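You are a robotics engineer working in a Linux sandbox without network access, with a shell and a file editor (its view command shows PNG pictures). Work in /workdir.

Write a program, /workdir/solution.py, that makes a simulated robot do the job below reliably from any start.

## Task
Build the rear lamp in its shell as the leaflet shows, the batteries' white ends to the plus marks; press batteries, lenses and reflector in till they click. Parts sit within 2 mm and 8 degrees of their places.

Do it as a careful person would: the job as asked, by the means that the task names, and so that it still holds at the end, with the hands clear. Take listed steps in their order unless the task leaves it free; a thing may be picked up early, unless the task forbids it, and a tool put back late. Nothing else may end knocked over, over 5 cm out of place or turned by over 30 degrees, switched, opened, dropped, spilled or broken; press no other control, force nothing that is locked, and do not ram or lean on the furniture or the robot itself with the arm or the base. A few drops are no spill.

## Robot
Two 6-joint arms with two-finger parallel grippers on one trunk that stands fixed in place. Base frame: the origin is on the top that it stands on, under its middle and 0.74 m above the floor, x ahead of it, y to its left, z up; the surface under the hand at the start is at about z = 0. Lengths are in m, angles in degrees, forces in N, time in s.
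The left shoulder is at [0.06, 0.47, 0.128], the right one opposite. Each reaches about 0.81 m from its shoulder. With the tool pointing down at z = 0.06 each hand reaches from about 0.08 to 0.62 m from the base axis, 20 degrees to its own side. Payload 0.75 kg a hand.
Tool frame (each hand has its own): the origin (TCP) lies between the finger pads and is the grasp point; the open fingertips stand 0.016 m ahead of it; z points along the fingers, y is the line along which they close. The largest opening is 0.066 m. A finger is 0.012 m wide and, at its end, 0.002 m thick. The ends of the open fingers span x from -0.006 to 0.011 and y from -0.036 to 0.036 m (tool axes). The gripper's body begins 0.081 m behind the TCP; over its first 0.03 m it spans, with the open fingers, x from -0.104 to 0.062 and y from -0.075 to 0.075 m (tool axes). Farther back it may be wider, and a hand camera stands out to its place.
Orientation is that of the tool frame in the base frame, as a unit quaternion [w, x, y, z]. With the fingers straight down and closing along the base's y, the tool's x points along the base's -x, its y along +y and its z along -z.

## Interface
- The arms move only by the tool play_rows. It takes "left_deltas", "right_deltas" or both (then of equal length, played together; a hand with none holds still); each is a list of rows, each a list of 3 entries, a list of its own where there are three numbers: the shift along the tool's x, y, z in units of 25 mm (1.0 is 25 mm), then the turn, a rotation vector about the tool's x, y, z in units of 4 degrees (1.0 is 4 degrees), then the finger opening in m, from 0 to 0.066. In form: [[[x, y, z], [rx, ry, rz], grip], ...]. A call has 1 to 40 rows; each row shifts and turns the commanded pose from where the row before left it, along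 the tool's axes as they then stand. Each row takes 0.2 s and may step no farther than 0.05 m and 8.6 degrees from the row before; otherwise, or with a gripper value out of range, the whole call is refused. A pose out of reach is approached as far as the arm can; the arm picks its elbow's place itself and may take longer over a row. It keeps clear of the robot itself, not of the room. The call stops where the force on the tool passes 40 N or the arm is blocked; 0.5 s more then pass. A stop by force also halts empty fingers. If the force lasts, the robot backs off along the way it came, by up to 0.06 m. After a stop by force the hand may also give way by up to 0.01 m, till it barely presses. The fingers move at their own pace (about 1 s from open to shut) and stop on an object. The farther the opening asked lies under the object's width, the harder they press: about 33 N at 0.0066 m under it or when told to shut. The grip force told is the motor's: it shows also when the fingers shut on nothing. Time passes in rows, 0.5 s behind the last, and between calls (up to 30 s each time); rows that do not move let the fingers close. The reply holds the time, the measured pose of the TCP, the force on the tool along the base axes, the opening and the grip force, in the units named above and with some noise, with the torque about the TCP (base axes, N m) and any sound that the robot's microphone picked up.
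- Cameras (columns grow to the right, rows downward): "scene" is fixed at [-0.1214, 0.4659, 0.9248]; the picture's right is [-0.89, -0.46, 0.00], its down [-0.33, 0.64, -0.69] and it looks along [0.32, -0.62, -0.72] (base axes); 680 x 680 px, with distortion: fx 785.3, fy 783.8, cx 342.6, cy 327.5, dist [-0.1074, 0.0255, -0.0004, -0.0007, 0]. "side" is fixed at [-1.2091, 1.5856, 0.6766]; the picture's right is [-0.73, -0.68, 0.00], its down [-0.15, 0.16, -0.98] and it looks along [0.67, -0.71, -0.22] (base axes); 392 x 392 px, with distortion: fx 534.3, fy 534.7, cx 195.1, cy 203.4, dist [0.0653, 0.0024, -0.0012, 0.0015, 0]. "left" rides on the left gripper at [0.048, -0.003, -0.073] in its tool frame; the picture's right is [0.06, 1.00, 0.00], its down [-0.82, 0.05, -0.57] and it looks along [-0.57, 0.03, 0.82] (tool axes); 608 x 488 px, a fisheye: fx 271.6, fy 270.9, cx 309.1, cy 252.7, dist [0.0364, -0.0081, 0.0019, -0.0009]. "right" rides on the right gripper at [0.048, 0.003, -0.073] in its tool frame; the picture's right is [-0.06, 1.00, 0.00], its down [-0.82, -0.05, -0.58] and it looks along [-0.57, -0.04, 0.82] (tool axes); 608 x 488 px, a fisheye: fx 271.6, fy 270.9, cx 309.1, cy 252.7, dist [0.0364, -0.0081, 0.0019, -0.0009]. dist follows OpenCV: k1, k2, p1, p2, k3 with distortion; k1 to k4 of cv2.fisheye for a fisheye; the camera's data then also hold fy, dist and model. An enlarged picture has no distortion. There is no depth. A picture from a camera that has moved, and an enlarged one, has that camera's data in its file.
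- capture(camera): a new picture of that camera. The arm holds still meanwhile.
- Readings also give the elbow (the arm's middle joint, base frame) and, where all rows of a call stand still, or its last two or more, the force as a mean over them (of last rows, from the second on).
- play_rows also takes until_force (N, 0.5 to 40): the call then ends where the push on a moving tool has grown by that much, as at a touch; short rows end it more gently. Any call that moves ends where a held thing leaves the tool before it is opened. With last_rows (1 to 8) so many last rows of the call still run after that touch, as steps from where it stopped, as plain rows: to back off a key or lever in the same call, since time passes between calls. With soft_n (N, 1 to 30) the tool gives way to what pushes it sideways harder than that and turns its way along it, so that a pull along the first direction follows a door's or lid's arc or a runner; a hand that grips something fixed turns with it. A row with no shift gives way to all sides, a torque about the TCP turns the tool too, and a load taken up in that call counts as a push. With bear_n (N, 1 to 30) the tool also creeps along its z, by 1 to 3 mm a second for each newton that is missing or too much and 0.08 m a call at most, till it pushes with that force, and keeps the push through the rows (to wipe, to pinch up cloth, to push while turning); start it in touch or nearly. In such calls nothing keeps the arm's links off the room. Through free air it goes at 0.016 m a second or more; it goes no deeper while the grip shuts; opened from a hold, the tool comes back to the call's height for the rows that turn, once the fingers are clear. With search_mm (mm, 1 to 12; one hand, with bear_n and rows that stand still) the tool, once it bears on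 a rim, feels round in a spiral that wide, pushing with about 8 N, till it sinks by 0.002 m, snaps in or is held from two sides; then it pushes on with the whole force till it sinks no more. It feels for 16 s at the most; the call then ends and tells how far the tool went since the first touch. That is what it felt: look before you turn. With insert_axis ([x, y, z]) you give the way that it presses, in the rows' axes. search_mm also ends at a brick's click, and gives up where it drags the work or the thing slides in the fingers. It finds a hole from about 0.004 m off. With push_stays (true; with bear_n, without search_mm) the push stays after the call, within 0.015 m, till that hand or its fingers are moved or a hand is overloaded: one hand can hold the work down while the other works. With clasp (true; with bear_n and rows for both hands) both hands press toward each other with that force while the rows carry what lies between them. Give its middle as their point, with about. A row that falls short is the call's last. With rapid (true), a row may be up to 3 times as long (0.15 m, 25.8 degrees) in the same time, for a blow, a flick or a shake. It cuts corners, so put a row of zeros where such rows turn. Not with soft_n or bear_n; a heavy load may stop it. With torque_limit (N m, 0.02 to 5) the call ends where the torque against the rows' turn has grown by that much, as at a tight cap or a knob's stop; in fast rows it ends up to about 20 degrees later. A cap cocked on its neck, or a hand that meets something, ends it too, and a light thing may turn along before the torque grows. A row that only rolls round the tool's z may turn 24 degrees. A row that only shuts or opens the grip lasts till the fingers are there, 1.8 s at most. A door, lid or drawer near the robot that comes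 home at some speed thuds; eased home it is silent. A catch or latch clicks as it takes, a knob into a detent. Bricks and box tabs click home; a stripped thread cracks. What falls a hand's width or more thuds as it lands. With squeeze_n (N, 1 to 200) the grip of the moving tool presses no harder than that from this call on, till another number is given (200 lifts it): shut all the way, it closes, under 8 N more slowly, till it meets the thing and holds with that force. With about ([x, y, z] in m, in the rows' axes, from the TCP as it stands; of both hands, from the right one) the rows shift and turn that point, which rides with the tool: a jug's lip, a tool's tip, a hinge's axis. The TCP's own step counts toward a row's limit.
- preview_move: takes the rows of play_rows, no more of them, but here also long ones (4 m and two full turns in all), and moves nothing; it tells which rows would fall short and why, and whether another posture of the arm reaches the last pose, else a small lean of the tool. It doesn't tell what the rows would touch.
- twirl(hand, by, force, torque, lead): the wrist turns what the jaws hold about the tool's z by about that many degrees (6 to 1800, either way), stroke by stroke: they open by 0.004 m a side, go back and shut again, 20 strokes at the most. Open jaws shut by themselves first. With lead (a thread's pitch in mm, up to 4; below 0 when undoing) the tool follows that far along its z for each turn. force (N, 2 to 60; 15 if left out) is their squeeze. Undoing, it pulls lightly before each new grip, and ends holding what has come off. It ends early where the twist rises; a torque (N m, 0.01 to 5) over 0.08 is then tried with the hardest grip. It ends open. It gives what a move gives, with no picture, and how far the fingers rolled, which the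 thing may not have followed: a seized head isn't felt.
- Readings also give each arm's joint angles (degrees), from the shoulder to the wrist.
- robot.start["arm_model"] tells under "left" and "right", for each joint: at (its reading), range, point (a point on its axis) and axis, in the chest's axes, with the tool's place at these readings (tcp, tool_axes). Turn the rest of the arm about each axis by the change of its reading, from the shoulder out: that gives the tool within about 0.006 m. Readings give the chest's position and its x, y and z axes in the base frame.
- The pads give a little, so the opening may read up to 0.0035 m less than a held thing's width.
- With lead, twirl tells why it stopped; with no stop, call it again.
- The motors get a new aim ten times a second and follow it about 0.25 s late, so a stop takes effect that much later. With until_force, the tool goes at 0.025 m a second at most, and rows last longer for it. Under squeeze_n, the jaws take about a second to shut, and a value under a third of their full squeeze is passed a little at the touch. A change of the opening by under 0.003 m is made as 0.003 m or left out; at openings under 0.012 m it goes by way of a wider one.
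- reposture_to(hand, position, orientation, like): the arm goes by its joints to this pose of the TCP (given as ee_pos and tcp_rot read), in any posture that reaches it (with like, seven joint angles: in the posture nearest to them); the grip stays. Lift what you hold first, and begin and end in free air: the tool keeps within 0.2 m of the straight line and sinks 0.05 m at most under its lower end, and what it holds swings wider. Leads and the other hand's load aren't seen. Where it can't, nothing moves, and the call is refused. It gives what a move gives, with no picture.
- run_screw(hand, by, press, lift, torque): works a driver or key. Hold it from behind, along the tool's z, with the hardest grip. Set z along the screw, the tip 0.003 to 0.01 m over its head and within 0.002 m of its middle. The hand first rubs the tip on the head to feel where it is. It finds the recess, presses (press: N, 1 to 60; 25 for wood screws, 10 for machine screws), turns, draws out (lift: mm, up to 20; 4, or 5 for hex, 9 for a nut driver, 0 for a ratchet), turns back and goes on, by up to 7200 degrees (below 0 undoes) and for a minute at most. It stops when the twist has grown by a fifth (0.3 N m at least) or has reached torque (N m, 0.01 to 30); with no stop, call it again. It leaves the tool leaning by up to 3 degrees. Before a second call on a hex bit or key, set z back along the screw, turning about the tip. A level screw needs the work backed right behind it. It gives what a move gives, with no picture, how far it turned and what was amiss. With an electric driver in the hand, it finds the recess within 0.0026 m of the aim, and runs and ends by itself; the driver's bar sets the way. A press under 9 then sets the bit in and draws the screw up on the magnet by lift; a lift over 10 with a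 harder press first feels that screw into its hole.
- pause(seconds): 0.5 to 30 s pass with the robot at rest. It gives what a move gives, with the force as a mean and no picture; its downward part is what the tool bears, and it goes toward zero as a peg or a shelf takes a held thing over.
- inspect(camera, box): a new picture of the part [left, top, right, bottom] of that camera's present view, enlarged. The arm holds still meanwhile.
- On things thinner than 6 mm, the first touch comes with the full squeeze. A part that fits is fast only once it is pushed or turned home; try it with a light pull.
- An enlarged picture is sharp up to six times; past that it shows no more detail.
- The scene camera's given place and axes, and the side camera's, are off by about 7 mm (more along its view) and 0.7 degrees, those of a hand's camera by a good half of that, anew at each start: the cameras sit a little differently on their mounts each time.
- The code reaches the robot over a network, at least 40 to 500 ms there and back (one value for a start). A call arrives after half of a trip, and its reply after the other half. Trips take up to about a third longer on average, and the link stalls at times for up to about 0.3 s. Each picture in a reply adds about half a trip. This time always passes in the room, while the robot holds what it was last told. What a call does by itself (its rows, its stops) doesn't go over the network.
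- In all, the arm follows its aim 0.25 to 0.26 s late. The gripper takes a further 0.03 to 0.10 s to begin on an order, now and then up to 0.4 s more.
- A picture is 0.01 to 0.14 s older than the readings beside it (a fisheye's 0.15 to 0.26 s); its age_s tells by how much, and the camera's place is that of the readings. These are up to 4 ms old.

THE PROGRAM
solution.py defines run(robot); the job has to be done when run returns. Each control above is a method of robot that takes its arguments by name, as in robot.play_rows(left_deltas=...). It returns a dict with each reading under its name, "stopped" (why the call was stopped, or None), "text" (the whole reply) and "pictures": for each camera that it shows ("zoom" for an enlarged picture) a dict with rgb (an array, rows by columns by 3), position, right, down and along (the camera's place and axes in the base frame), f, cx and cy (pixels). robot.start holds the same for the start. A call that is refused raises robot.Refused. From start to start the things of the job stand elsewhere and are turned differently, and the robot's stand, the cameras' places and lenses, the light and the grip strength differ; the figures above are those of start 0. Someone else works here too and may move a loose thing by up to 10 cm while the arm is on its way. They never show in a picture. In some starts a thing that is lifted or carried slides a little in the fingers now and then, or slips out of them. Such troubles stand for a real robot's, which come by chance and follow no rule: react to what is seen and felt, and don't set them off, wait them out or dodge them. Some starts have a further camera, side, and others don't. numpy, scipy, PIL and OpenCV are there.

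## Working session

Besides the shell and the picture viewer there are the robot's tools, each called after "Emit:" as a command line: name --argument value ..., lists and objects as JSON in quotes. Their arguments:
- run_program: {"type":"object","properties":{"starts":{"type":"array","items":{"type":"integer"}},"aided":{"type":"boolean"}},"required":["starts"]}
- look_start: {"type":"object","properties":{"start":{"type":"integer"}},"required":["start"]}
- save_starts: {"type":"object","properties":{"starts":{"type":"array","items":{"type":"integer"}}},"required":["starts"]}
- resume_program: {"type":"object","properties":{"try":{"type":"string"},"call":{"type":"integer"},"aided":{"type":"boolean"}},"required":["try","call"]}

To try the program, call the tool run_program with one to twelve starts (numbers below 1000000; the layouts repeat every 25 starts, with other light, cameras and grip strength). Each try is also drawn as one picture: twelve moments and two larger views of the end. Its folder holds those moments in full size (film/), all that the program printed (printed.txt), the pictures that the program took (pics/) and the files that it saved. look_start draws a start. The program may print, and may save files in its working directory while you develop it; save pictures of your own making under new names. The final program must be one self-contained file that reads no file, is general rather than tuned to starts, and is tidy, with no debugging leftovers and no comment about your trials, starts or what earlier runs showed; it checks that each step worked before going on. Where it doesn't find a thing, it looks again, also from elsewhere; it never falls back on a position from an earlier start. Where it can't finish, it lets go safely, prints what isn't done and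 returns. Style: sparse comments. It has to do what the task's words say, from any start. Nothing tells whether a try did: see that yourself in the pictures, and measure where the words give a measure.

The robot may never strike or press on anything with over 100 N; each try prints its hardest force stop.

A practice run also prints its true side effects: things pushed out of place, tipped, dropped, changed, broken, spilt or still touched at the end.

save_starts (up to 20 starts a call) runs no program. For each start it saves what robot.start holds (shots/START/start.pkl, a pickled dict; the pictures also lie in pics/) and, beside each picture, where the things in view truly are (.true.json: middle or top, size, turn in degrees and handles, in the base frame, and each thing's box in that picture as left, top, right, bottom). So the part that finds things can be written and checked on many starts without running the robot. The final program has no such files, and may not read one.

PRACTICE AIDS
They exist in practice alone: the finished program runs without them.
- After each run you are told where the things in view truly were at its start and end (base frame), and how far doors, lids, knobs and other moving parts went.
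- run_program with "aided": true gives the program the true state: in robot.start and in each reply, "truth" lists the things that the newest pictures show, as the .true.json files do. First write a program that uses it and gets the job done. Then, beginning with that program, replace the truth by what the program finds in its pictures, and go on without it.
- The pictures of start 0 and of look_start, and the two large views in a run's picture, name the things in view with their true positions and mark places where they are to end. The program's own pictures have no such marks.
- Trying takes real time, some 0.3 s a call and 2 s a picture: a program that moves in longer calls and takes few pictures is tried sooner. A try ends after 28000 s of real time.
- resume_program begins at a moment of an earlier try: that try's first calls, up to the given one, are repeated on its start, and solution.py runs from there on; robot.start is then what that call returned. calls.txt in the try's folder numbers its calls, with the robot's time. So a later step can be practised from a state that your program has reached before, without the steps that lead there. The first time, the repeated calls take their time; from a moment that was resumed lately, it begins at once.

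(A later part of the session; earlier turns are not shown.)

Emit:
run_program --starts '[70,71,72,73,74,75,76,77,78,79,81,82]' --aided true

```text
start 70: the program ran to its end; ended at 999 s after 580 calls; force stops 0; side effects: none; picture: runs/044_start70/film.png
truly, at the start (base frame, m): circuit board middle [0.169, -0.211, 0.006], turned -83.0 degrees; mirror cup middle [0.252, -0.276, 0.009], turned 45.0 degrees; mirror cup middle [0.406, -0.25, 0.009], turned -71.0 degrees; lamp button middle [0.264, -0.074, 0.01], turned -161.0 degrees; battery middle [0.218, -0.355, 0.014], turned -90.0 degrees; side lens middle [0.407, -0.188, 0.007], turned -48.0 degrees; battery middle [0.332, -0.348, 0.009], turned -67.0 degrees; side lens middle [0.437, -0.405, 0.007], turned -78.0 degrees; lamp lens middle [0.421, -0.085, 0.015], turned -68.0 degrees; reflector middle [0.296, -0.427, 0.014], turned -22.0 degrees; new jockey wheel middle [0.238, 0.355, 0.015], turned -90.0 degrees; lamp shell middle [0.33, -0.21, 0.012], turned -90.0 degrees; cage plate middle [0.44, 0.222, 0.014], turned -90.0 degrees; new jockey wheel middle [0.238, 0.27, 0.015], turned -90.0 degrees; leaflet middle [0.629, 0.25, 0.133], turned -90.0 degrees; folded orange t-shirt middle [0.122, -0.713, 0.052], turned -180.0 degrees
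truly, at the end (base frame, m): circuit board middle [0.344, -0.21, 0.018], turned -90.0 degrees; mirror cup middle [0.344, -0.231, 0.019], turned -107.0 degrees; mirror cup middle [0.344, -0.187, 0.019], turned 51.0 degrees; lamp button middle [0.344, -0.209, 0.027], turned 3.0 degrees; battery middle [0.317, -0.185, 0.017], turned -90.0 degrees; side lens middle [0.33, -0.148, 0.018], turned 90.0 degrees; battery middle [0.317, -0.234, 0.016], turned -90.0 degrees; side lens middle [0.33, -0.271, 0.018], turned -90.0 degrees; lamp lens middle [0.344, -0.21, 0.018], turned -90.0 degrees; reflector middle [0.317, -0.21, 0.018], turned -90.0 degrees; lamp shell middle [0.33, -0.21, 0.012], turned -90.0 degrees; leaflet middle [0.613, -0.231, 0.133], turned -87.0 degrees; new jockey wheel middle [0.238, 0.355, 0.015], turned -90.0 degrees; scrap tray middle [0.295, 0.082, 0.011], turned -90.0 degrees; worn jockey wheel middle [0.47, 0.053, 0.003], turned -90.0 degrees; cage plate middle [0.44, 0.222, 0.014], turned -90.0 degrees
The rear lamp is built.

start 71: the program ran to its end; ended at 916 s after 555 calls; force stops 0; side effects: none; picture: runs/044_start71/film.png
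truly, at the start (base frame, m): circuit board middle [0.189, -0.139, 0.016], turned -113.0 degrees; mirror cup middle [0.224, -0.272, 0.009], turned -11.0 degrees; mirror cup middle [0.109, -0.123, 0.005], turned 161.0 degrees; lamp button middle [0.356, -0.254, 0.01], turned -9.0 degrees; battery middle [0.18, -0.285, 0.009], turned -111.0 degrees; side lens middle [0.363, -0.217, 0.007], turned -92.0 degrees; battery middle [0.263, -0.397, 0.009], turned -71.0 degrees; side lens middle [0.37, -0.151, 0.007], turned 130.0 degrees; lamp lens middle [0.359, -0.071, 0.015], turned 26.0 degrees; reflector middle [0.338, -0.454, 0.015], turned 55.0 degrees; leaflet middle [0.544, -0.281, 0.133], turned -90.0 degrees; lamp shell middle [0.28, -0.26, 0.012], turned -90.0 degrees; new jockey wheel middle [0.188, 0.305, 0.015], turned -90.0 degrees; leaflet middle [0.579, 0.2, 0.133], turned -90.0 degrees; cage plate middle [0.39, 0.172, 0.014], turned -90.0 degrees; new jockey wheel middle [0.188, 0.22, 0.015], turned -90.0 degrees
truly, at the end (base frame, m): circuit board middle [0.294, -0.26, 0.018], turned -90.0 degrees; mirror cup middle [0.294, -0.238, 0.019], turned 33.0 degrees; mirror cup middle [0.294, -0.282, 0.019], turned 129.0 degrees; lamp button middle [0.294, -0.26, 0.027], turned -5.0 degrees; battery middle [0.266, -0.284, 0.017], turned -90.0 degrees; side lens middle [0.28, -0.198, 0.018], turned 89.0 degrees; battery middle [0.266, -0.235, 0.017], turned -90.0 degrees; side lens middle [0.28, -0.321, 0.018], turned -90.0 degrees; lamp lens middle [0.294, -0.26, 0.018], turned 89.0 degrees; reflector middle [0.266, -0.26, 0.018], turned 90.0 degrees; lamp shell middle [0.28, -0.26, 0.012], turned -90.0 degrees; leaflet middle [0.544, -0.281, 0.133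], turned -90.0 degrees; scrap tray middle [0.245, 0.032, 0.011], turned -90.0 degrees; worn jockey wheel middle [0.42, 0.003, 0.003], turned -90.0 degrees; new jockey wheel middle [0.188, 0.305, 0.015], turned -90.0 degrees; leaflet middle [0.579, 0.2, 0.133], turned -90.0 degrees
Trying again: the circuit board has gone.
The rear lamp is built.

start 72: the program ran to its end; ended at 1052 s after 572 calls; force stops 0; side effects: none; picture: runs/044_start72/film.png
truly, at the start (base frame, m): circuit board middle [0.322, -0.08, 0.016], turned -56.0 degrees; mirror cup middle [0.223, -0.194, 0.009], turned 73.0 degrees; mirror cup middle [0.402, 0.042, 0.005], turned -32.0 degrees; lamp button middle [0.423, 0.01, 0.006], turned 92.0 degrees; battery middle [0.236, -0.291, 0.009], turned -82.0 degrees; side lens middle [0.406, -0.242, 0.007], turned 14.0 degrees; battery middle [0.38, -0.349, 0.009], turned -86.0 degrees; side lens middle [0.436, -0.184, 0.007], turned -115.0 degrees; lamp lens middle [0.413, -0.084, 0.015], turned 80.0 degrees; reflector middle [0.113, -0.29, 0.011], turned 142.0 degrees; new jockey wheel middle [0.238, 0.355, 0.015], turned -90.0 degrees; cage plate middle [0.44, 0.222, 0.014], turned -90.0 degrees; new jockey wheel middle [0.238, 0.27, 0.015], turned -90.0 degrees; lamp shell middle [0.33, -0.21, 0.012], turned -90.0 degrees; leaflet middle [0.629, 0.25, 0.133], turned -90.0 degrees; thumb nut middle [0.277, 0.188, 0.013], turned -90.0 degrees
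truly, at the end (base frame, m): circuit board middle [0.344, -0.209, 0.018], turned -90.0 degrees; mirror cup middle [0.345, -0.232, 0.019], turned -1.0 degrees; lamp button middle [0.344, -0.21, 0.027], turned 122.0 degrees; battery middle [0.317, -0.185, 0.017], turned -90.0 degrees; side lens middle [0.33, -0.148, 0.018], turned 90.0 degrees; side lens middle [0.33, -0.271, 0.018], turned -90.0 degrees; lamp lens middle [0.344, -0.21, 0.018], turned 90.0 degrees; reflector middle [0.317, -0.21, 0.018], turned -90.0 degrees; lamp shell middle [0.33, -0.21, 0.012], turned -90.0 degrees; new jockey wheel middle [0.238, 0.355, 0.015], turned -90.0 degrees; leaflet middle [0.598, -0.242, 0.133], turned -93.0 degrees; cage plate middle [0.44, 0.222, 0.014], turned -90.0 degrees; new jockey wheel middle [0.238, 0.27, 0.015], turned -90.0 degrees; scrap tray middle [0.295, 0.082, 0.011], turned -90.0 degrees; worn jockey wheel middle [0.47, 0.053, 0.003], turned -90.0 degrees; leaflet middle [0.629, 0.25, 0.133], turned -90.0 degrees
The rear lamp is built.

start 73: the program ran to its end; ended at 1083 s after 594 calls; force stops 0; side effects: none; picture: runs/044_start73/film.png
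truly, at the start (base frame, m): circuit board middle [0.184, -0.086, 0.01], turned -9.0 degrees; mirror cup middle [0.355, 0.006, 0.005], turned 34.0 degrees; mirror cup middle [0.094, -0.072, 0.005], turned -43.0 degrees; lamp button middle [0.305, -0.312, 0.01], turned 103.0 degrees; battery middle [0.245, -0.268, 0.009], turned -87.0 degrees; side lens middle [0.422, -0.119, 0.007], turned -80.0 degrees; battery middle [0.262, -0.355, 0.014], turned -90.0 degrees; side lens middle [0.43, -0.041, 0.007], turned 122.0 degrees; lamp lens middle [0.422, -0.255, 0.015], turned 85.0 degrees; reflector middle [0.34, -0.421, 0.015], turned 103.0 degrees; new jockey wheel middle [0.238, 0.355, 0.015], turned -90.0 degrees; cage plate middle [0.44, 0.222, 0.014], turned -90.0 degrees; new jockey wheel middle [0.238, 0.27, 0.015], turned -90.0 degrees; leaflet middle [0.629, 0.25, 0.133], turned -90.0 degrees; thumb nut middle [0.277, 0.188, 0.013], turned -90.0 degrees; sixteen-tooth cog middle [0.168, 0.71, 0.021], turned -90.0 degrees
truly, at the end (base frame, m): circuit board middle [0.344, -0.209, 0.018], turned -90.0 degrees; mirror cup middle [0.345, -0.188, 0.019], turned -117.0 degrees; lamp button middle [0.344, -0.21, 0.027], turned -91.0 degrees; battery middle [0.317, -0.234, 0.017], turned -90.0 degrees; side lens middle [0.33, -0.271, 0.018], turned -90.0 degrees; battery middle [0.317, -0.185, 0.017], turned -90.0 degrees; side lens middle [0.33, -0.148, 0.018], turned 90.0 degrees; lamp lens middle [0.344, -0.21, 0.018], turned -90.0 degrees; reflector middle [0.317, -0.21, 0.018], turned -90.0 degrees; lamp shell middle [0.33, -0.21, 0.012], turned -90.0 degrees; new jockey wheel middle [0.238, 0.355, 0.015], turned -90.0 degrees; leaflet middle [0.604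, -0.239, 0.133], turned -86.0 degrees; cage plate middle [0.44, 0.222, 0.014], turned -90.0 degrees; new jockey wheel middle [0.238, 0.27, 0.015], turned -90.0 degrees; scrap tray middle [0.295, 0.082, 0.011], turned -90.0 degrees; worn jockey wheel middle [0.47, 0.053, 0.003], turned -90.0 degrees
Trying again: the mirror cup has gone.
The rear lamp is built.

start 74: the program ran to its end; ended at 807 s after 512 calls; force stops 0; side effects: none; picture: runs/044_start74/film.png
truly, at the start (base frame, m): circuit board middle [0.207, -0.04, 0.016], turned -79.0 degrees; mirror cup middle [0.316, -0.423, 0.005], turned -172.0 degrees; mirror cup middle [0.407, -0.322, 0.009], turned 80.0 degrees; lamp button middle [0.274, -0.171, 0.01], turned -75.0 degrees; battery middle [0.341, -0.349, 0.009], turned -117.0 degrees; side lens middle [0.143, -0.106, 0.003], turned 126.0 degrees; battery middle [0.292, -0.362, 0.009], turned -98.0 degrees; side lens middle [0.125, -0.217, 0.003], turned -126.0 degrees; lamp lens middle [0.233, -0.271, 0.015], turned 146.0 degrees; reflector middle [0.424, -0.219, 0.015], turned 127.0 degrees; new jockey wheel middle [0.238, 0.355, 0.015], turned -90.0 degrees; cage plate middle [0.44, 0.222, 0.014], turned -90.0 degrees; new jockey wheel middle [0.238, 0.27, 0.015], turned -90.0 degrees; leaflet middle [0.629, 0.25, 0.133], turned -90.0 degrees; folded orange t-shirt middle [0.122, -0.713, 0.052], turned -180.0 degrees; lamp shell middle [0.33, -0.21, 0.012], turned -90.0 degrees
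truly, at the end (base frame, m): circuit board middle [0.344, -0.21, 0.018], turned -90.0 degrees; mirror cup middle [0.344, -0.231, 0.019], turned 145.0 degrees; mirror cup middle [0.345, -0.188, 0.019], turned 64.0 degrees; lamp button middle [0.344, -0.21, 0.027], turned -75.0 degrees; battery middle [0.317, -0.234, 0.016], turned -90.0 degrees; side lens middle [0.33, -0.271, 0.018], turned -90.0 degrees; battery middle [0.317, -0.185, 0.016], turned -90.0 degrees; side lens middle [0.33, -0.148, 0.018], turned 90.0 degrees; lamp lens middle [0.344, -0.21, 0.018], turned -90.0 degrees; reflector middle [0.317, -0.21, 0.018], turned 90.0 degrees; lamp shell middle [0.33, -0.21, 0.012], turned -90.0 degrees; new jockey wheel middle [0.238, 0.355, 0.015], turned -90.0 degrees; leaflet middle [0.61, -0.288, 0.133], turned -85.0 degrees; scrap tray middle [0.295, 0.082, 0.011], turned -90.0 degrees; worn jockey wheel middle [0.47, 0.053, 0.003], turned -90.0 degrees; cage plate middle [0.44, 0.222, 0.014], turned -90.0 degrees
The rear lamp is built.

start 75: the program ran to its end; ended at 1342 s after 686 calls; force stops 0; side effects: none; picture: runs/044_start75/film.png
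truly, at the start (base frame, m): circuit board middle [0.253, -0.012, 0.013], turned -26.0 degrees; mirror cup middle [0.438, -0.322, 0.009], turned 26.0 degrees; mirror cup middle [0.179, -0.326, 0.005], turned 88.0 degrees; lamp button middle [0.076, -0.182, 0.006], turned -29.0 degrees; battery middle [0.219, -0.313, 0.009], turned -84.0 degrees; side lens middle [0.474, -0.04, 0.006], turned 0.0 degrees; battery middle [0.353, -0.329, 0.009], turned -89.0 degrees; side lens middle [0.298, -0.357, 0.007], turned -84.0 degrees; lamp lens middle [0.385, -0.08, 0.015], turned -17.0 degrees; reflector middle [0.146, -0.24, 0.011], turned -67.0 degrees; scrap tray middle [0.295, 0.082, 0.011], turned -90.0 degrees; lamp shell middle [0.33, -0.21, 0.012], turned -90.0 degrees; thumb nut middle [0.277, 0.188, 0.013], turned -90.0 degrees; worn jockey wheel middle [0.47, 0.053, 0.003], turned -90.0 degrees; thumb nut middle [0.222, 0.188, 0.013], turned -90.0 degrees; worn jockey wheel middle [0.47, 0.115, 0.003], turned -90.0 degrees
truly, at the end (base frame, m): circuit board middle [0.345, -0.209, 0.018], turned -90.0 degrees; mirror cup middle [0.345, -0.187, 0.019], turned -123.0 degrees; mirror cup middle [0.345, -0.231, 0.019], turned -60.0 degrees; lamp button middle [0.345, -0.209, 0.027], turned -118.0 degrees; battery middle [0.317, -0.185, 0.016], turned -90.0 degrees; side lens middle [0.331, -0.148, 0.018], turned 90.0 degrees; battery middle [0.317, -0.234, 0.016], turned -90.0 degrees; side lens middle [0.331, -0.271, 0.018], turned -90.0 degrees; lamp lens middle [0.344, -0.209, 0.018], turned 90.0 degrees; reflector middle [0.317, -0.209, 0.018], turned 90.0 degrees; lamp shell middle [0.331, -0.209, 0.012], turned -90.0 degrees; new jockey wheel middle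 [0.238, 0.355, 0.015], turned -90.0 degrees; new jockey wheel middle [0.238, 0.27, 0.015], turned -90.0 degrees; leaflet middle [0.619, -0.235, 0.133], turned -94.0 degrees; thumb nut middle [0.277, 0.188, 0.013], turned -90.0 degrees; scrap tray middle [0.295, 0.082, 0.011], turned -90.0 degrees
Trying again: something is in the way of the fingers.
Trying again: something is in the way of the fingers.
Trying again: something is in the way of the fingers.
Trying again: something is in the way of the fingers.
The rear lamp is built.

start 76: the program ran to its end; ended at 1051 s after 601 calls; force stops 0; side effects: none; picture: runs/044_start76/film.png
truly, at the start (base frame, m): circuit board middle [0.189, -0.067, 0.01], turned -119.0 degrees; mirror cup middle [0.458, -0.401, 0.009], turned 3.0 degrees; mirror cup middle [0.389, -0.329, 0.009], turned 46.0 degrees; lamp button middle [0.367, -0.384, 0.01], turned 140.0 degrees; battery middle [0.334, -0.344, 0.009], turned -82.0 degrees; side lens middle [0.36, 0.001, 0.006], turned 90.0 degrees; battery middle [0.249, -0.269, 0.009], turned -81.0 degrees; side lens middle [0.264, -0.064, 0.007], turned 0.0 degrees; lamp lens middle [0.19, -0.161, 0.015], turned -168.0 degrees; reflector middle [0.3, -0.459, 0.013], turned 100.0 degrees; new jockey wheel middle [0.238, 0.355, 0.015], turned -90.0 degrees; lamp shell middle [0.33, -0.21, 0.012], turned -90.0 degrees; cage plate middle [0.44, 0.222, 0.014], turned -90.0 degrees; new jockey wheel middle [0.238, 0.27, 0.015], turned -90.0 degrees; leaflet middle [0.629, 0.25, 0.133], turned -90.0 degrees; folded orange t-shirt middle [0.122, -0.713, 0.052], turned -180.0 degrees
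truly, at the end (base frame, m): circuit board middle [0.344, -0.209, 0.018], turned -90.0 degrees; mirror cup middle [0.345, -0.231, 0.019], turned 145.0 degrees; mirror cup middle [0.345, -0.187, 0.019], turned -61.0 degrees; lamp button middle [0.345, -0.209, 0.027], turned 94.0 degrees; battery middle [0.317, -0.185, 0.016], turned -89.0 degrees; side lens middle [0.33, -0.148, 0.018], turned 90.0 degrees; battery middle [0.317, -0.234, 0.017], turned -90.0 degrees; side lens middle [0.33, -0.271, 0.018], turned -90.0 degrees; lamp lens middle [0.344, -0.21, 0.018], turned 90.0 degrees; reflector middle [0.317, -0.21, 0.018], turned -90.0 degrees; lamp shell middle [0.33, -0.21, 0.012], turned -90.0 degrees; leaflet middle [0.613, -0.245, 0.133], turned -95.0 degrees; scrap tray middle [0.295, 0.082, 0.011], turned -90.0 degrees; worn jockey wheel middle [0.47, 0.053, 0.003], turned -90.0 degrees; new jockey wheel middle [0.238, 0.355, 0.015], turned -90.0 degrees; cage plate middle [0.44, 0.222, 0.014], turned -90.0 degrees
Trying again: something is in the way of the fingers.
The rear lamp is built.

start 77: the program ran to its end; ended at 1112 s after 564 calls; force stops 0; side effects: none; picture: runs/044_start77/film.png
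truly, at the start (base frame, m): circuit board middle [0.082, -0.211, 0.006], turned 137.0 degrees; mirror cup middle [0.443, -0.344, 0.009], turned -110.0 degrees; mirror cup middle [0.282, -0.39, 0.009], turned 85.0 degrees; lamp button middle [0.26, -0.137, 0.01], turned -77.0 degrees; battery middle [0.218, -0.355, 0.014], turned -90.0 degrees; side lens middle [0.254, -0.024, 0.007], turned -104.0 degrees; battery middle [0.373, -0.367, 0.009], turned -92.0 degrees; side lens middle [0.418, -0.227, 0.007], turned 38.0 degrees; lamp lens middle [0.128, -0.045, 0.011], turned 144.0 degrees; reflector middle [0.413, -0.091, 0.015], turned 117.0 degrees; new jockey wheel middle [0.238, 0.355, 0.015], turned -90.0 degrees; leaflet middle [0.603, -0.259, 0.133], turned -97.0 degrees; cage plate middle [0.44, 0.222, 0.014], turned -90.0 degrees; new jockey wheel middle [0.238, 0.27, 0.015], turned -90.0 degrees; leaflet middle [0.629, 0.25, 0.133], turned -90.0 degrees; lamp shell middle [0.33, -0.21, 0.012], turned -90.0 degrees
truly, at the end (base frame, m): circuit board middle [0.344, -0.21, 0.018], turned -90.0 degrees; mirror cup middle [0.344, -0.188, 0.019], turned -50.0 degrees; mirror cup middle [0.344, -0.231, 0.019], turned 158.0 degrees; lamp button middle [0.344, -0.209, 0.027], turned -18.0 degrees; battery middle [0.317, -0.185, 0.016], turned -90.0 degrees; side lens middle [0.33, -0.148, 0.018], turned 90.0 degrees; battery middle [0.317, -0.234, 0.017], turned -90.0 degrees; side lens middle [0.33, -0.271, 0.018], turned -90.0 degrees; lamp lens middle [0.344, -0.21, 0.018], turned -90.0 degrees; reflector middle [0.317, -0.21, 0.018], turned -90.0 degrees; lamp shell middle [0.33, -0.21, 0.012], turned -90.0 degrees; leaflet middle [0.603, -0.259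, 0.133], turned -97.0 degrees; new jockey wheel middle [0.238, 0.355, 0.015], turned -90.0 degrees; scrap tray middle [0.295, 0.082, 0.011], turned -90.0 degrees; worn jockey wheel middle [0.47, 0.053, 0.003], turned -90.0 degrees; cage plate middle [0.44, 0.222, 0.014], turned -90.0 degrees
The rear lamp is built.

start 78: the program ran to its end; ended at 1117 s after 569 calls; force stops 0; side effects: none; picture: runs/044_start78/film.png
truly, at the start (base frame, m): circuit board middle [0.217, -0.177, 0.01], turned 11.0 degrees; mirror cup middle [0.272, -0.503, 0.005], turned -94.0 degrees; mirror cup middle [0.14, -0.242, 0.005], turned 171.0 degrees; lamp button middle [0.176, -0.027, 0.006], turned 91.0 degrees; battery middle [0.218, -0.355, 0.014], turned -90.0 degrees; side lens middle [0.096, -0.131, 0.003], turned -174.0 degrees; battery middle [0.257, -0.247, 0.009], turned -119.0 degrees; side lens middle [0.245, -0.119, 0.007], turned -3.0 degrees; lamp lens middle [0.431, 0.021, 0.016], turned -139.0 degrees; reflector middle [0.38, -0.41, 0.015], turned -63.0 degrees; new jockey wheel middle [0.238, 0.355, 0.015], turned -90.0 degrees; cage plate middle [0.44, 0.222, 0.014], turned -90.0 degrees; new jockey wheel middle [0.238, 0.27, 0.015], turned -90.0 degrees; leaflet middle [0.629, 0.25, 0.133], turned -90.0 degrees; thumb nut middle [0.277, 0.188, 0.013], turned -90.0 degrees; lamp shell middle [0.33, -0.21, 0.012], turned -90.0 degrees
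truly, at the end (base frame, m): circuit board middle [0.344, -0.209, 0.018], turned -90.0 degrees; lamp button middle [0.344, -0.209, 0.027], turned 126.0 degrees; side lens middle [0.331, -0.148, 0.018], turned 90.0 degrees; battery middle [0.317, -0.234, 0.016], turned -90.0 degrees; side lens middle [0.33, -0.271, 0.018], turned -90.0 degrees; lamp lens middle [0.344, -0.209, 0.018], turned 90.0 degrees; reflector middle [0.317, -0.209, 0.018], turned -90.0 degrees; lamp shell middle [0.33, -0.209, 0.012], turned -90.0 degrees; new jockey wheel middle [0.238, 0.355, 0.015], turned -90.0 degrees; leaflet middle [0.605, -0.224, 0.133], turned -87.0 degrees; cage plate middle [0.44, 0.222, 0.014], turned -90.0 degrees; new jockey wheel middle [0.238, 0.27, 0.015], turned -90.0 degrees; scrap tray middle [0.295, 0.082, 0.011], turned -90.0 degrees; worn jockey wheel middle [0.47, 0.053, 0.003], turned -90.0 degrees; leaflet middle [0.629, 0.25, 0.133], turned -90.0 degrees; thumb nut middle [0.277, 0.188, 0.013], turned -90.0 degrees
The rear lamp is built.

start 79: the program ran to its end; ended at 950 s after 558 calls; force stops 0; side effects: none; picture: runs/044_start79/film.png
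truly, at the start (base frame, m): circuit board middle [0.232, -0.092, 0.018], turned 78.0 degrees; mirror cup middle [0.128, -0.049, 0.005], turned -144.0 degrees; mirror cup middle [0.136, -0.097, 0.005], turned 41.0 degrees; lamp button middle [0.413, -0.373, 0.01], turned -170.0 degrees; battery middle [0.22, -0.287, 0.009], turned -99.0 degrees; side lens middle [0.428, -0.178, 0.007], turned -60.0 degrees; battery middle [0.262, -0.355, 0.014], turned -90.0 degrees; side lens middle [0.419, -0.319, 0.007], turned 28.0 degrees; lamp lens middle [0.393, -0.033, 0.015], turned 40.0 degrees; reflector middle [0.345, -0.376, 0.015], turned 58.0 degrees; new jockey wheel middle [0.238, 0.355, 0.015], turned -90.0 degrees; lamp shell middle [0.33, -0.21, 0.012], turned -90.0 degrees; cage plate middle [0.44, 0.222, 0.014], turned -90.0 degrees; new jockey wheel middle [0.238, 0.27, 0.015], turned -90.0 degrees; leaflet middle [0.629, 0.25, 0.133], turned -90.0 degrees; thumb nut middle [0.277, 0.188, 0.013], turned -90.0 degrees
truly, at the end (base frame, m): circuit board middle [0.345, -0.209, 0.018], turned -90.0 degrees; mirror cup middle [0.345, -0.231, 0.019], turned 53.0 degrees; mirror cup middle [0.345, -0.187, 0.019], turned -110.0 degrees; lamp button middle [0.345, -0.209, 0.027], turned -21.0 degrees; battery middle [0.317, -0.234, 0.016], turned -90.0 degrees; side lens middle [0.33, -0.148, 0.018], turned 90.0 degrees; battery middle [0.317, -0.185, 0.016], turned -90.0 degrees; side lens middle [0.33, -0.271, 0.018], turned -90.0 degrees; lamp lens middle [0.344, -0.21, 0.018], turned 90.0 degrees; reflector middle [0.317, -0.21, 0.018], turned -90.0 degrees; lamp shell middle [0.33, -0.21, 0.012], turned -90.0 degrees; leaflet middle [0.607, -0.235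, 0.133], turned -86.0 degrees; new jockey wheel middle [0.238, 0.355, 0.015], turned -90.0 degrees; scrap tray middle [0.295, 0.082, 0.011], turned -90.0 degrees; worn jockey wheel middle [0.47, 0.053, 0.003], turned -90.0 degrees; cage plate middle [0.44, 0.222, 0.014], turned -90.0 degrees
The rear lamp is built.

start 81: the program ran to its end; ended at 973 s after 598 calls; force stops 0; side effects: none; picture: runs/044_start81/film.png
truly, at the start (base frame, m): circuit board middle [0.205, -0.034, 0.01], turned 38.0 degrees; mirror cup middle [0.391, -0.229, 0.009], turned -144.0 degrees; mirror cup middle [0.122, -0.089, 0.005], turned 42.0 degrees; lamp button middle [0.245, -0.326, 0.01], turned -89.0 degrees; battery middle [0.218, -0.364, 0.014], turned -90.0 degrees; side lens middle [0.259, -0.256, 0.007], turned 61.0 degrees; battery middle [0.315, -0.363, 0.009], turned -113.0 degrees; side lens middle [0.261, -0.187, 0.007], turned 42.0 degrees; lamp lens middle [0.419, -0.131, 0.015], turned -95.0 degrees; reflector middle [0.051, -0.276, 0.011], turned 97.0 degrees; new jockey wheel middle [0.238, 0.355, 0.015], turned -90.0 degrees; cage plate middle [0.44, 0.222, 0.014], turned -90.0 degrees; new jockey wheel middle [0.238, 0.27, 0.015], turned -90.0 degrees; leaflet middle [0.629, 0.25, 0.133], turned -90.0 degrees; leaflet middle [0.586, -0.268, 0.133], turned -89.0 degrees; lamp shell middle [0.33, -0.21, 0.012], turned -90.0 degrees
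truly, at the end (base frame, m): circuit board middle [0.344, -0.21, 0.018], turned -90.0 degrees; mirror cup middle [0.344, -0.188, 0.019], turned 7.0 degrees; mirror cup middle [0.344, -0.232, 0.019], turned -19.0 degrees; lamp button middle [0.344, -0.21, 0.027], turned 151.0 degrees; side lens middle [0.33, -0.149, 0.018], turned 90.0 degrees; battery middle [0.317, -0.235, 0.016], turned -89.0 degrees; side lens middle [0.33, -0.272, 0.018], turned -90.0 degrees; lamp lens middle [0.344, -0.21, 0.018], turned -90.0 degrees; reflector middle [0.317, -0.21, 0.018], turned -90.0 degrees; lamp shell middle [0.33, -0.21, 0.012], turned -90.0 degrees; leaflet middle [0.586, -0.268, 0.133], turned -89.0 degrees; scrap tray middle [0.295, 0.082, 0.011], turned -90.0 degrees; worn jockey wheel middle [0.47, 0.053, 0.003], turned -90.0 degrees; new jockey wheel middle [0.238, 0.355, 0.015], turned -90.0 degrees; cage plate middle [0.44, 0.222, 0.014], turned -90.0 degrees; new jockey wheel middle [0.238, 0.27, 0.015], turned -90.0 degrees
The rear lamp is built.

start 82: the program ran to its end; ended at 897 s after 535 calls; force stops 0; side effects: none; picture: runs/044_start82/film.png
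truly, at the start (base frame, m): circuit board middle [0.387, -0.064, 0.01], turned -7.0 degrees; mirror cup middle [0.38, -0.106, 0.009], turned 36.0 degrees; mirror cup middle [0.348, -0.389, 0.009], turned 172.0 degrees; lamp button middle [0.399, -0.14, 0.01], turned 58.0 degrees; battery middle [0.218, -0.355, 0.014], turned -90.0 degrees; side lens middle [0.369, -0.332, 0.007], turned 118.0 degrees; battery middle [0.25, -0.243, 0.009], turned -55.0 degrees; side lens middle [0.202, -0.157, 0.007], turned -151.0 degrees; lamp lens middle [0.078, -0.189, 0.011], turned 107.0 degrees; reflector middle [0.44, -0.24, 0.015], turned 52.0 degrees; new jockey wheel middle [0.238, 0.355, 0.015], turned -90.0 degrees; cage plate middle [0.44, 0.222, 0.014], turned -90.0 degrees; new jockey wheel middle [0.238, 0.27, 0.015], turned -90.0 degrees; leaflet middle [0.629, 0.25, 0.133], turned -90.0 degrees; thumb nut middle [0.277, 0.188, 0.013], turned -90.0 degrees; sixteen-tooth cog middle [0.168, 0.71, 0.021], turned -90.0 degrees
truly, at the end (base frame, m): circuit board middle [0.345, -0.209, 0.018], turned -90.0 degrees; mirror cup middle [0.345, -0.231, 0.019], turned -67.0 degrees; mirror cup middle [0.345, -0.187, 0.019], turned -66.0 degrees; lamp button middle [0.345, -0.209, 0.027], turned -76.0 degrees; battery middle [0.317, -0.185, 0.017], turned -90.0 degrees; side lens middle [0.331, -0.271, 0.018], turned -89.0 degrees; battery middle [0.317, -0.234, 0.016], turned -90.0 degrees; side lens middle [0.331, -0.148, 0.018], turned 90.0 degrees; lamp lens middle [0.344, -0.209, 0.018], turned 90.0 degrees; reflector middle [0.317, -0.209, 0.018], turned 90.0 degrees; lamp shell middle [0.331, -0.209, 0.012], turned -90.0 degrees; new jockey wheel middle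 [0.238, 0.355, 0.015], turned -90.0 degrees; leaflet middle [0.633, -0.221, 0.133], turned -89.0 degrees; cage plate middle [0.44, 0.222, 0.014], turned -90.0 degrees; scrap tray middle [0.295, 0.082, 0.011], turned -90.0 degrees; new jockey wheel middle [0.238, 0.27, 0.015], turned -90.0 degrees
The rear lamp is built.
```

```bash
cd /workdir; ls; ls runs | tail -20; wc -l src/*; python3 lg.py 044 | sed 's/ pv!//g; s/ pv//g' | cut -c1-2500 | head -100
```

```text
aid.py
allp.pkl
cams003.pkl
dbg0.py
dbg1.py
dev.py
dv.py
final.sh
fingpar.pkl
harness.py
held.pkl
kin.pkl
lg.py
mk.sh
mont.py
o001.jpg
o002.jpg
o003.jpg
o004.jpg
o005.jpg
o006.jpg
o007.jpg
o008.jpg
o009.jpg
o010.jpg
o011.jpg
o012.jpg
o013.jpg
o014.jpg
o015.jpg
o016.jpg
o017.jpg
o018.jpg
o019.jpg
o020.jpg
o021.jpg
o022.jpg
o023.jpg
o024.jpg
o025.jpg
o026.jpg
o027.jpg
o028.jpg
o029.jpg
o030.jpg
o031.jpg
o032.jpg
o033.jpg
o034.jpg
o035.jpg
o036.jpg
o037.jpg
o038.jpg
o039.jpg
o040.jpg
o041.jpg
o042.jpg
o043.jpg
o044.jpg
o045.jpg
o046.jpg
o047.jpg
o048.jpg
o049.jpg
o050.jpg
o051.jpg
o052.jpg
o053.jpg
o054.jpg
o055.jpg
o056.jpg
o057.jpg
o058.jpg
o059.jpg
o060.jpg
o061.jpg
o062.jpg
o063.jpg
o064.jpg
o065.jpg
o066.jpg
o067.jpg
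o068.jpg
o069.jpg
o070.jpg
o071.jpg
o072.jpg
o073.jpg
o074.jpg
o075.jpg
o076.jpg
o077.jpg
o078.jpg
o079.jpg
o080.jpg
o081.jpg
o082.jpg
o083.jpg
o084.jpg
o085.jpg
o086.jpg
o087.jpg
o088.jpg
o089.jpg
o090.jpg
o091.jpg
o092.jpg
o093.jpg
o094.jpg
o095.jpg
o096.jpg
o097.jpg
o098.jpg
o099.jpg
o1.txt
o100.jpg
o101.jpg
o102.jpg
o103.jpg
o104.jpg
o105.jpg
o106.jpg
o107.jpg
o108.jpg
o109.jpg
o110.jpg
o111.jpg
o112.jpg
o113.jpg
o114.jpg
o115.jpg
o116.jpg
o117.jpg
o118.jpg
o119.jpg
o120.jpg
o121.jpg
o122.jpg
o123.jpg
o124.jpg
o125.jpg
o126.jpg
o127.jpg
o128.jpg
o129.jpg
o130.jpg
o131.jpg
o132.jpg
o133.jpg
o134.jpg
o135.jpg
o136.jpg
o137.jpg
o138.jpg
o139.jpg
o140.jpg
o141.jpg
o142.jpg
o143.jpg
o144.jpg
o145.jpg
o146.jpg
o147.jpg
o148.jpg
o149.jpg
o150.jpg
o151.jpg
o152.jpg
o153.jpg
o154.jpg
o155.jpg
o156.jpg
o157.jpg
o158.jpg
o159.jpg
o160.jpg
o161.jpg
o162.jpg
o163.jpg
o164.jpg
o165.jpg
o166.jpg
o167.jpg
o168.jpg
o2.txt
old
pics
pm.py
r13.pkl
runs
shellpar.pkl
shots
solution.py
src
start0
u1.py
u10.py
u11.py
u12.py
u13.py
u14.py
u15.py
u16.py
u17.py
u18.py
u19.py
u2.py
u20.py
u21.py
u22.py
u23.py
u24.py
u25.py
u26.py
u27.py
u28.py
u29.py
u3.py
u30.py
u31.py
u32.py
u33.py
u34.py
u35.py
u36.py
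u37.py
u38.py
u39.py
u4.py
u40.py
u41.py
u42.py
u43.py
u44.pkl
u44.py
u45.py
u46.py
u47.py
u48.py
u49.py
u5.py
u6.py
u7.py
u8.py
u9.py
v
x1.py
x10.py
x11.py
x12.py
x2.py
x3.py
x4.py
x5.py
x6.py
x7.py
x8.py
x9.py
042_start59
042_start61
042_start63
042_start65
042_start68
042_start69
043_start65
043_start69
044_start70
044_start71
044_start72
044_start73
044_start74
044_start75
044_start76
044_start77
044_start78
044_start79
044_start81
044_start82
  133 src/a_geom.py
  196 src/b_fit.py
  229 src/c_models.py
   99 src/d_kin.py
  177 src/e_arm.py
  202 src/f_plan.py
  233 src/g_find.py
  519 src/h_job.py
 1788 total
== 044_start70
........ ? |  19 circuit board c0.08 t0. o.79 w10.7.. e0.5. ? |  28 mirror cup c0.06 t4. o.83 w14.3.. e0.2.. ? |  39 mirror cup c0.01 t0. o.70 w14.0.. e0.1.. ? |  50 button c0.01 t0. o.80 w10.5.. e0.0.. ? |  61 battery c0.02 t2. o.53 w9.00.. e0.1 snap ? |  69 battery c1.34 t16 o.63 w9.00.. snap.... ? |  83 lamp lens c0.22 t1. o.76 w23.0.. e1.3 snap ? |  91 reflector c0.87 t10 o.65 w23.0.. e1.1. snap. ? ? | 102 side lens cinf t90 restage 0.12 5.00 o.74 w38.2 ? ? | 107 side lens c5.01 t44 o.67 w38.2.. TIGHT 0.71 [-0.2   0.06 -0.54  0.3.. e0.4. snap. ? ? | 125 side lens c5.60 t44 restage 0.00 4.85 o.76 w38.2 ? | 129 side lens c4.90 t45 o.71 w38.2.. e0.5. snap. END 995.80.
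   shell [0.59 0.68 0.76] fitted [0.65 0.68 0.73] held [0.6  0.66 0.74] fingers ['0.93'] low 245
== 044_start71
........ ? |  19 circuit board c0.19 t2. o.25 !! 20 the circuit board has gone!! ? |  21 circuit board c0.11 t4. o.80 w10.7.. e0.2. ? |  30 mirror cup c0.01 t0. o.77 w14.5.. e0.1.. ? |  41 mirror cup c0.13 t4. o.78 w14.5.. e0.1.. ? |  52 button c0.00 t0. o.78 w10.3...... e0.0.. ? |  71 battery c0.52 t10 o.49 w9.00.. snap ? |  78 battery c1.61 t0. o.57 w9.00.. snap.... ? |  92 lamp lens c0.03 t0. o.63 w23.1.. e0.2 snap ? ? | 101 reflector c0.17 t2. o.61 w23.1.. e2.9. snap. ? ? | 112 side lens cinf t89 restage 0.08 7.07 o.71 w38.2 ? | 116 side lens c6.98 t44 o.67 w38.2... snap <['heard: pop'] None> snap ? ? | 124 side lens c4.99 t45 o.73 w38.2.. e0.8. snap. END 913.80.
   shell [0.54 0.64 0.76] fitted [0.61 0.62 0.7 ] held [0.52 0.57 0.71] fingers ['0.92'] low 236
== 044_start72
........ ? |  19 circuit board c3.15 t10 o.78 w10.8.. e0.1. ? |  28 mirror cup c0.55 t14 o.84 w14.3.. e0.1.. ? |  39 mirror cup c0.02 t0. o.75 w14.3.. e0.1.. ? |  50 button c0.40 t12 o.79 w10.1.. e0.1.. ? |  61 battery c0.02 t0. o.70 w9.10.. e0.4 snap ? |  69 battery c0.39 t6. o.62 w9.10.. snap.... ? |  83 lamp lens c0.55 t3. o.77 w23.0.. e0.7 snap ? |  91 reflector c1.90 t14 o.59 w23.0.. e0.6.. snap. ? ? | 102 side lens cinf t89 restage 0.11 5.34 o.77 w38.2 ? ? | 107 side lens c5.39 t45 o.78 w38.2.. e0.2. snap. ? ? | 120 side lens c47.85 t39 restage 0.05 5.42 o.77 w38.2 ? ? | 125 side lens c5.42 t44 o.73 w38.2.. e0.4. snap. END 1048.50.
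   shell [0.54 0.68 0.76] fitted [0.69 0.7  0.74] held [0.59 0.66 0.76] fingers ['0.95'] low 229
== 044_start73
........ ? |  19 circuit board c0.23 t3. o.80 w10.8.. e0.1. ? |  28 mirror cup c0.09 t5. o.77 w14.0.. e0.2.. ? |  39 mirror cup c0.05 t0. o.04 !! 40 the mirror cup has gone!! x ? ? |  50 mirror cup c2.74 t19 o.83 w14.5.. e0.2.. ? |  61 button c0.01 t0. o.78 w10.1.... e0.1.. ? |  76 battery c0.07 t1. o.58 w9.20.. snap ? |  83 battery c0.62 t11 o.65 w9.20.. snap.... ? |  97 lamp lens c0.07 t0. o.72 w23.0.. e0.7 snap ? | 105 reflector c0.25 t2. o.51 w23.0.. e0.8. snap. ? | 115 side lens c9.28 t39 restage 0.04 5.17 o.77 w38.2 ? ? | 120 side lens c5.19 t44 o.70 w38.2.. e0.6. snap. ? ? | 133 side lens cinf t89 restage 0.21 4.88 o.81 w38.2 ? | 137 side lens c5.09 t46 o.80 w38.2.. e0.5. snap. END 1079.80.
   shell [0.58 0.67 0.75] fitted [0.64 0.67 0.72] held [0.51 0.62 0.73] fingers ['0.94'] low 235
== 044_start74
........ ? |  19 circuit board c3.04 t30 o.79 w10.7.. e0.8. ? |  28 mirror cup c0.09 t4. o.78 w13.8.. ODD [('cup', [12, -25, 20], 0)].. e0.2 ODD [].. ? |  43 mirror cup c0.02 t0. o.84 w13.8.. ODD [('cup', [12, 22, 21], 0)] e0.1 ODD [].. ? |  54 button c0.02 t0. o.83 w10.5.. e0.1.. ? |  65 battery c0.04 t1. o.57 w9.00.. e0.2 snap ? ? |  74 battery c0.17 t6. o.63 w9.00.. e0.1 snap.... ? |  89 lamp lens c0.32 t1. o.66 w23.0.. e0.3 snap ? |  97 reflector c0.27 t1. o.71 w23.0.. e0.4. snap. ? ? | 108 side lens c4.96 t44 o.85 w38.2.. e0.3. snap. ? ? | 121 side lens c6.54 t45 restage 0.17 5.34 o.81 w38.2 ? ? | 126 side lens c5.50 t46 o.69 w38.2.. e0.4. snap. END 804.70.
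   shell [0.57 0.67 0.75] fitted [0.7  0.7  0.74] held [0.57 0.64 0.74] fingers ['0.94'] low 202
== 044_start75
........ ? |  19 circuit board c6.66 t15 restage 6.51 0.00 o.83 w10.7.. e0.2. ? ? |  30 mirror cup c1.18 t14 o.73 w13.5.. e0.2.. ? |  41 mirror cup c0.00 t0. o.83 w14.5.. e0.1.. ? |  52 button c0.01 t0. o.79 w10.0.. e0.0.. x ? ? |  64 battery c0.01 t1. o.71 w9.00.. snap x ? ? |  80 battery c2.41 t1. o.61 !! 81 something is in the way of the fingers!! ? |  82 battery c13.19 t19 restage 6.78 0.00 o.72 !! 83 something is in the way of the fingers!! ? ? |  85 battery c10.21 t12 restage 9.63 0.00 o.63 !! 86 something is in the way of the fingers!! ? ? |  88 battery c21.80 t15 restage 14.34 0.00 o.67 !! 89 something is in the way of the fingers!! ? ? |  91 battery c26.03 t18 restage 20.25 0.00 o.70 w43.5.... ? ? | 103 battery c0.01 t1. o.63 w9.00.. e1.0 snap.... ? | 118 lamp lens c0.01 t0. o.70 w23.0.. e1.6 snap ? | 126 reflector c0.28 t5. o.65 w23.0.. e0.2. snap. ? ? | 137 side lens cinf t89 restage 0.17 5.03 o.82 w38.2 ? ? | 142 side lens c5.08 t45 o.72 w38.2.. e0.4. snap. ? | 154 side lens c4.48 t34 o.82 w38.2.. e0.4. snap. END 1339.10.
   shell [0.57 0.69 0.77] fitted [0.69 0.7  0.74] held [0.26 0.61 0.73] fingers ['0.93'] low 213
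== 044_start76
........ ? |  19 circuit board c0.92 t6. o.72 w10.8.. e0.2. ? |  28 mirror cup c0.10 t5. o.71 w14.2.. e0.3.. ? |  39 mirror cup c0.01 t0. o.72 w14.3.. e0.1.. ? |  50 button c0.00 t0. o.82 w10.3.. e0.1.. ? ? ? ? ? |  65 battery c0.11 t5. o.54 w9.10.. snap x ? ? |  81 battery c0.03 t3. o.64 w9.10.. e3.5 TIGHT 0.75 [ 1.29  0.47  4.71 -0.2 snap.... ? ? |  98 lamp lens c0.13 t3. o.56 w22.7.. e0.0 snap ? | 106 reflector c0.71 t2. o.53 w23.0.. e0.9.. snap.. ? ? ? | 118 side lens c5.02 t43 o.68 w38.2.. e0.9. snap. ? ? | 131 side lens c3.86 t34 o.66 !!132 something is in the way of the fingers!! ? | 133 side lens c23.55 t29 restage 4.76 5.06 o.76 w20.9 ? ? | 138 side lens c5.16 t45 o.62 w38.2.. e0.7. snap. END 1048.00.
   shell [0.53 0.58 0.7 ] fitted [0.55 0.59 0.65] held [0.5  0.56 0.65] fingers ['0.91'] low 242
== 044_start77
........ ? |  19 circuit board c0.31 t4. o.76 w10.9.. e0.2. ? |  28 mirror cup c0.39 t9. o.76 w13.9.. e0.2.. ? |  39 mirror cup c0.03 t0. o.78 w14.5.. e0.1.. ? |  50 button c0.01 t0. o.74 w10.4.. e0.1.. ? |  61 battery c0.04 t2. o.65 w9.20.. e1.5 snap ? |  69 battery c1.48 t16 o.62 w9.20.. snap.... ? |  83 lamp lens c0.16 t0. o.56 w23.0.. e1.1 snap ? |  91 reflector c0.13 t1. o.74 w23.0.. e1.3. snap. ? | 101 side lens cinf t93 restage 0.08 5.11 o.69 w38.2 ? | 105 side lens c5.08 t44 o.76 w38.2.. e0.7. snap. ? ? | 118 side lens cinf t88 restage 0.13 4.98 o.76 w38.2 ? ? | 123 side lens c5.20 t45 o.71 w38.2.. e0.7. snap. END 1108.80.
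   shell [0.57 0.62 0.75] fitted [0.6  0.64 0.7 ] held [0.57 0.61 0.73] fingers ['0.94'] low 233
== 044_start78
........ ? |  19 circuit board c0.08 t0. o.80 w10.8.. e0.5. ? ? |  29 mirror cup c0.35 t9. o.83 w13.8.. e0.1.. ? |  40 mirror cup c0.72 t15 o.81 w14.0.. e0.1.. ? ? |  52 button cinf t90 restage 0.00 4.51 o.65 w10.5... ? ? |  62 button c4.53 t45 o.74 w10.5.... e0.1.. ? |  77 battery c0.02 t1. o.55 w9.20.. snap ? |  84 battery c1.49 t16 o.62 w9.20.. snap.... ? |  98 lamp lens c0.79 t16 o.55 w23.0.. e1.1 snap <['heard: pop'] None>. snap. ? | 108 reflector c0.36 t2. o.69 w23.2.. e0.7.. snap. ? | 118 side lens c5.09 t44 o.64 w38.1... e0.4. snap. ? ? | 131 side lens c5.02 t45 o.78 w38.1.. e0.5. snap. END 1113.50.
   shell [0.46 0.61 0.75] fitted [0.64 0.66 0.72] held [0.53 0.6  0.75] fingers ['0.94'] low 233
== 044_start79
........ ? |  19 circuit board c1.24 t14 o.71 w10.9.. e0.6. ? |  28 mirror cup c0.02 t0. o.76 w13.8.. e0.1.. ? |  39 mirror cup c0.02 t0. o.71 w14.0.. e0.1.. ? |  50 button c0.00 t0. o.83 w10.4.. e0.1.. ? ? |  62 battery c0.25 t6. o.59 w9.10.. snap ? |  69 battery c0.53 t10 o.62 w9.10.. snap.... ? |  83 lamp lens c0.11 t0. o.72 w22.9.. e0.6 snap ? |  91 reflector c0.12 t1. o.71 w22.9.. e0.5. snap. ? ? | 102 side lens cinf t90 restage 0.05 4.98 o.73 w38.2 ? ? | 107 side lens c5.03 t44 o.76 w38.2.. e0.8. snap. ? ? | 120 side lens c5.11 t46 o.77 w38.2... e0.5. snap. END 946.90.
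   shell [0.54 0.66 0.74] fitted [0.51 0.63 0.68] held [0.46 0.59 0.69] fingers ['0.94'] low 235
== 044_start81
........ ? |  19 circuit board c0.08 t0. o.80 w10.8.. e0.5. ? |  28 mirror cup c0.00 t0. o.79 w14.2.. e0.0.. ? |  39 mirror cup c0.00 t0. o.69 w13.9.. e0.1.. ? |  50 button c0.41 t10 o.81 w10.6.. e0.0.. ? |  61 battery c0.11 t2. o.59 w9.10.. e3.3 snap ? |  69 battery c4.04 t16 o.65 w9.10.. snap.... ? |  83 lamp lens c0.12 t0. o.70 w23.0.. e0.5 snap ? |  91 reflector c0.98 t14 o.60 w23.0.. e2.4. snap. ? | 101 side lens c9.52 t45 restage 0.10 5.30 o.75 w38.2 ? ? | 106 side lens c5.34 t44 o.75 w38.2.... e0.5. snap. ? ? ? | 124 side lens c13.59 t45 restage 0.11 5.09 o.76 w38.2 ? ? | 129 side lens c5.12 t44 o.71 w38.2.. e0.5. snap. END 970.90.
   shell [0.55 0.66 0.76] fitted [0.61 0.62 0.72] held [0.6  0.61 0.75] fingers ['0.95'] low 242
== 044_start82
........ ? |  19 circuit board c0.15 t1. o.74 w10.8.. e0.2. ? |  28 mirror cup c0.01 t0. o.70 w13.9.. e0.2.. ? |  39 mirror cup c0.01 t0. o.79 w13.9.... e0.1.. ? |  54 button c0.00 t0. o.76 w10.4.. e0.1.. ? ? |  66 battery c0.02 t2. o.46 w9.10.. e1.7 snap ? |  74 battery c1.30 t17 o.59 w9.10... e1.6 snap.... ? |  91 lamp lens c0.53 t3. o.64 w23.0.. e1.9 snap ? |  99 reflector c0.15 t1. o.57 w23.0.. e1.1. snap. ? ? | 110 side lens c5.03 t43 o.70 w38.2.. e0.6. snap. ? | 122 side lens c4.90 t44 o.63 w38.2... e0.7. snap. END 894.20.
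   shell [0.49 0.6  0.76] fitted [0.62 0.63 0.68] held [0.47 0.58 0.69] fingers ['0.91'] low 235
```

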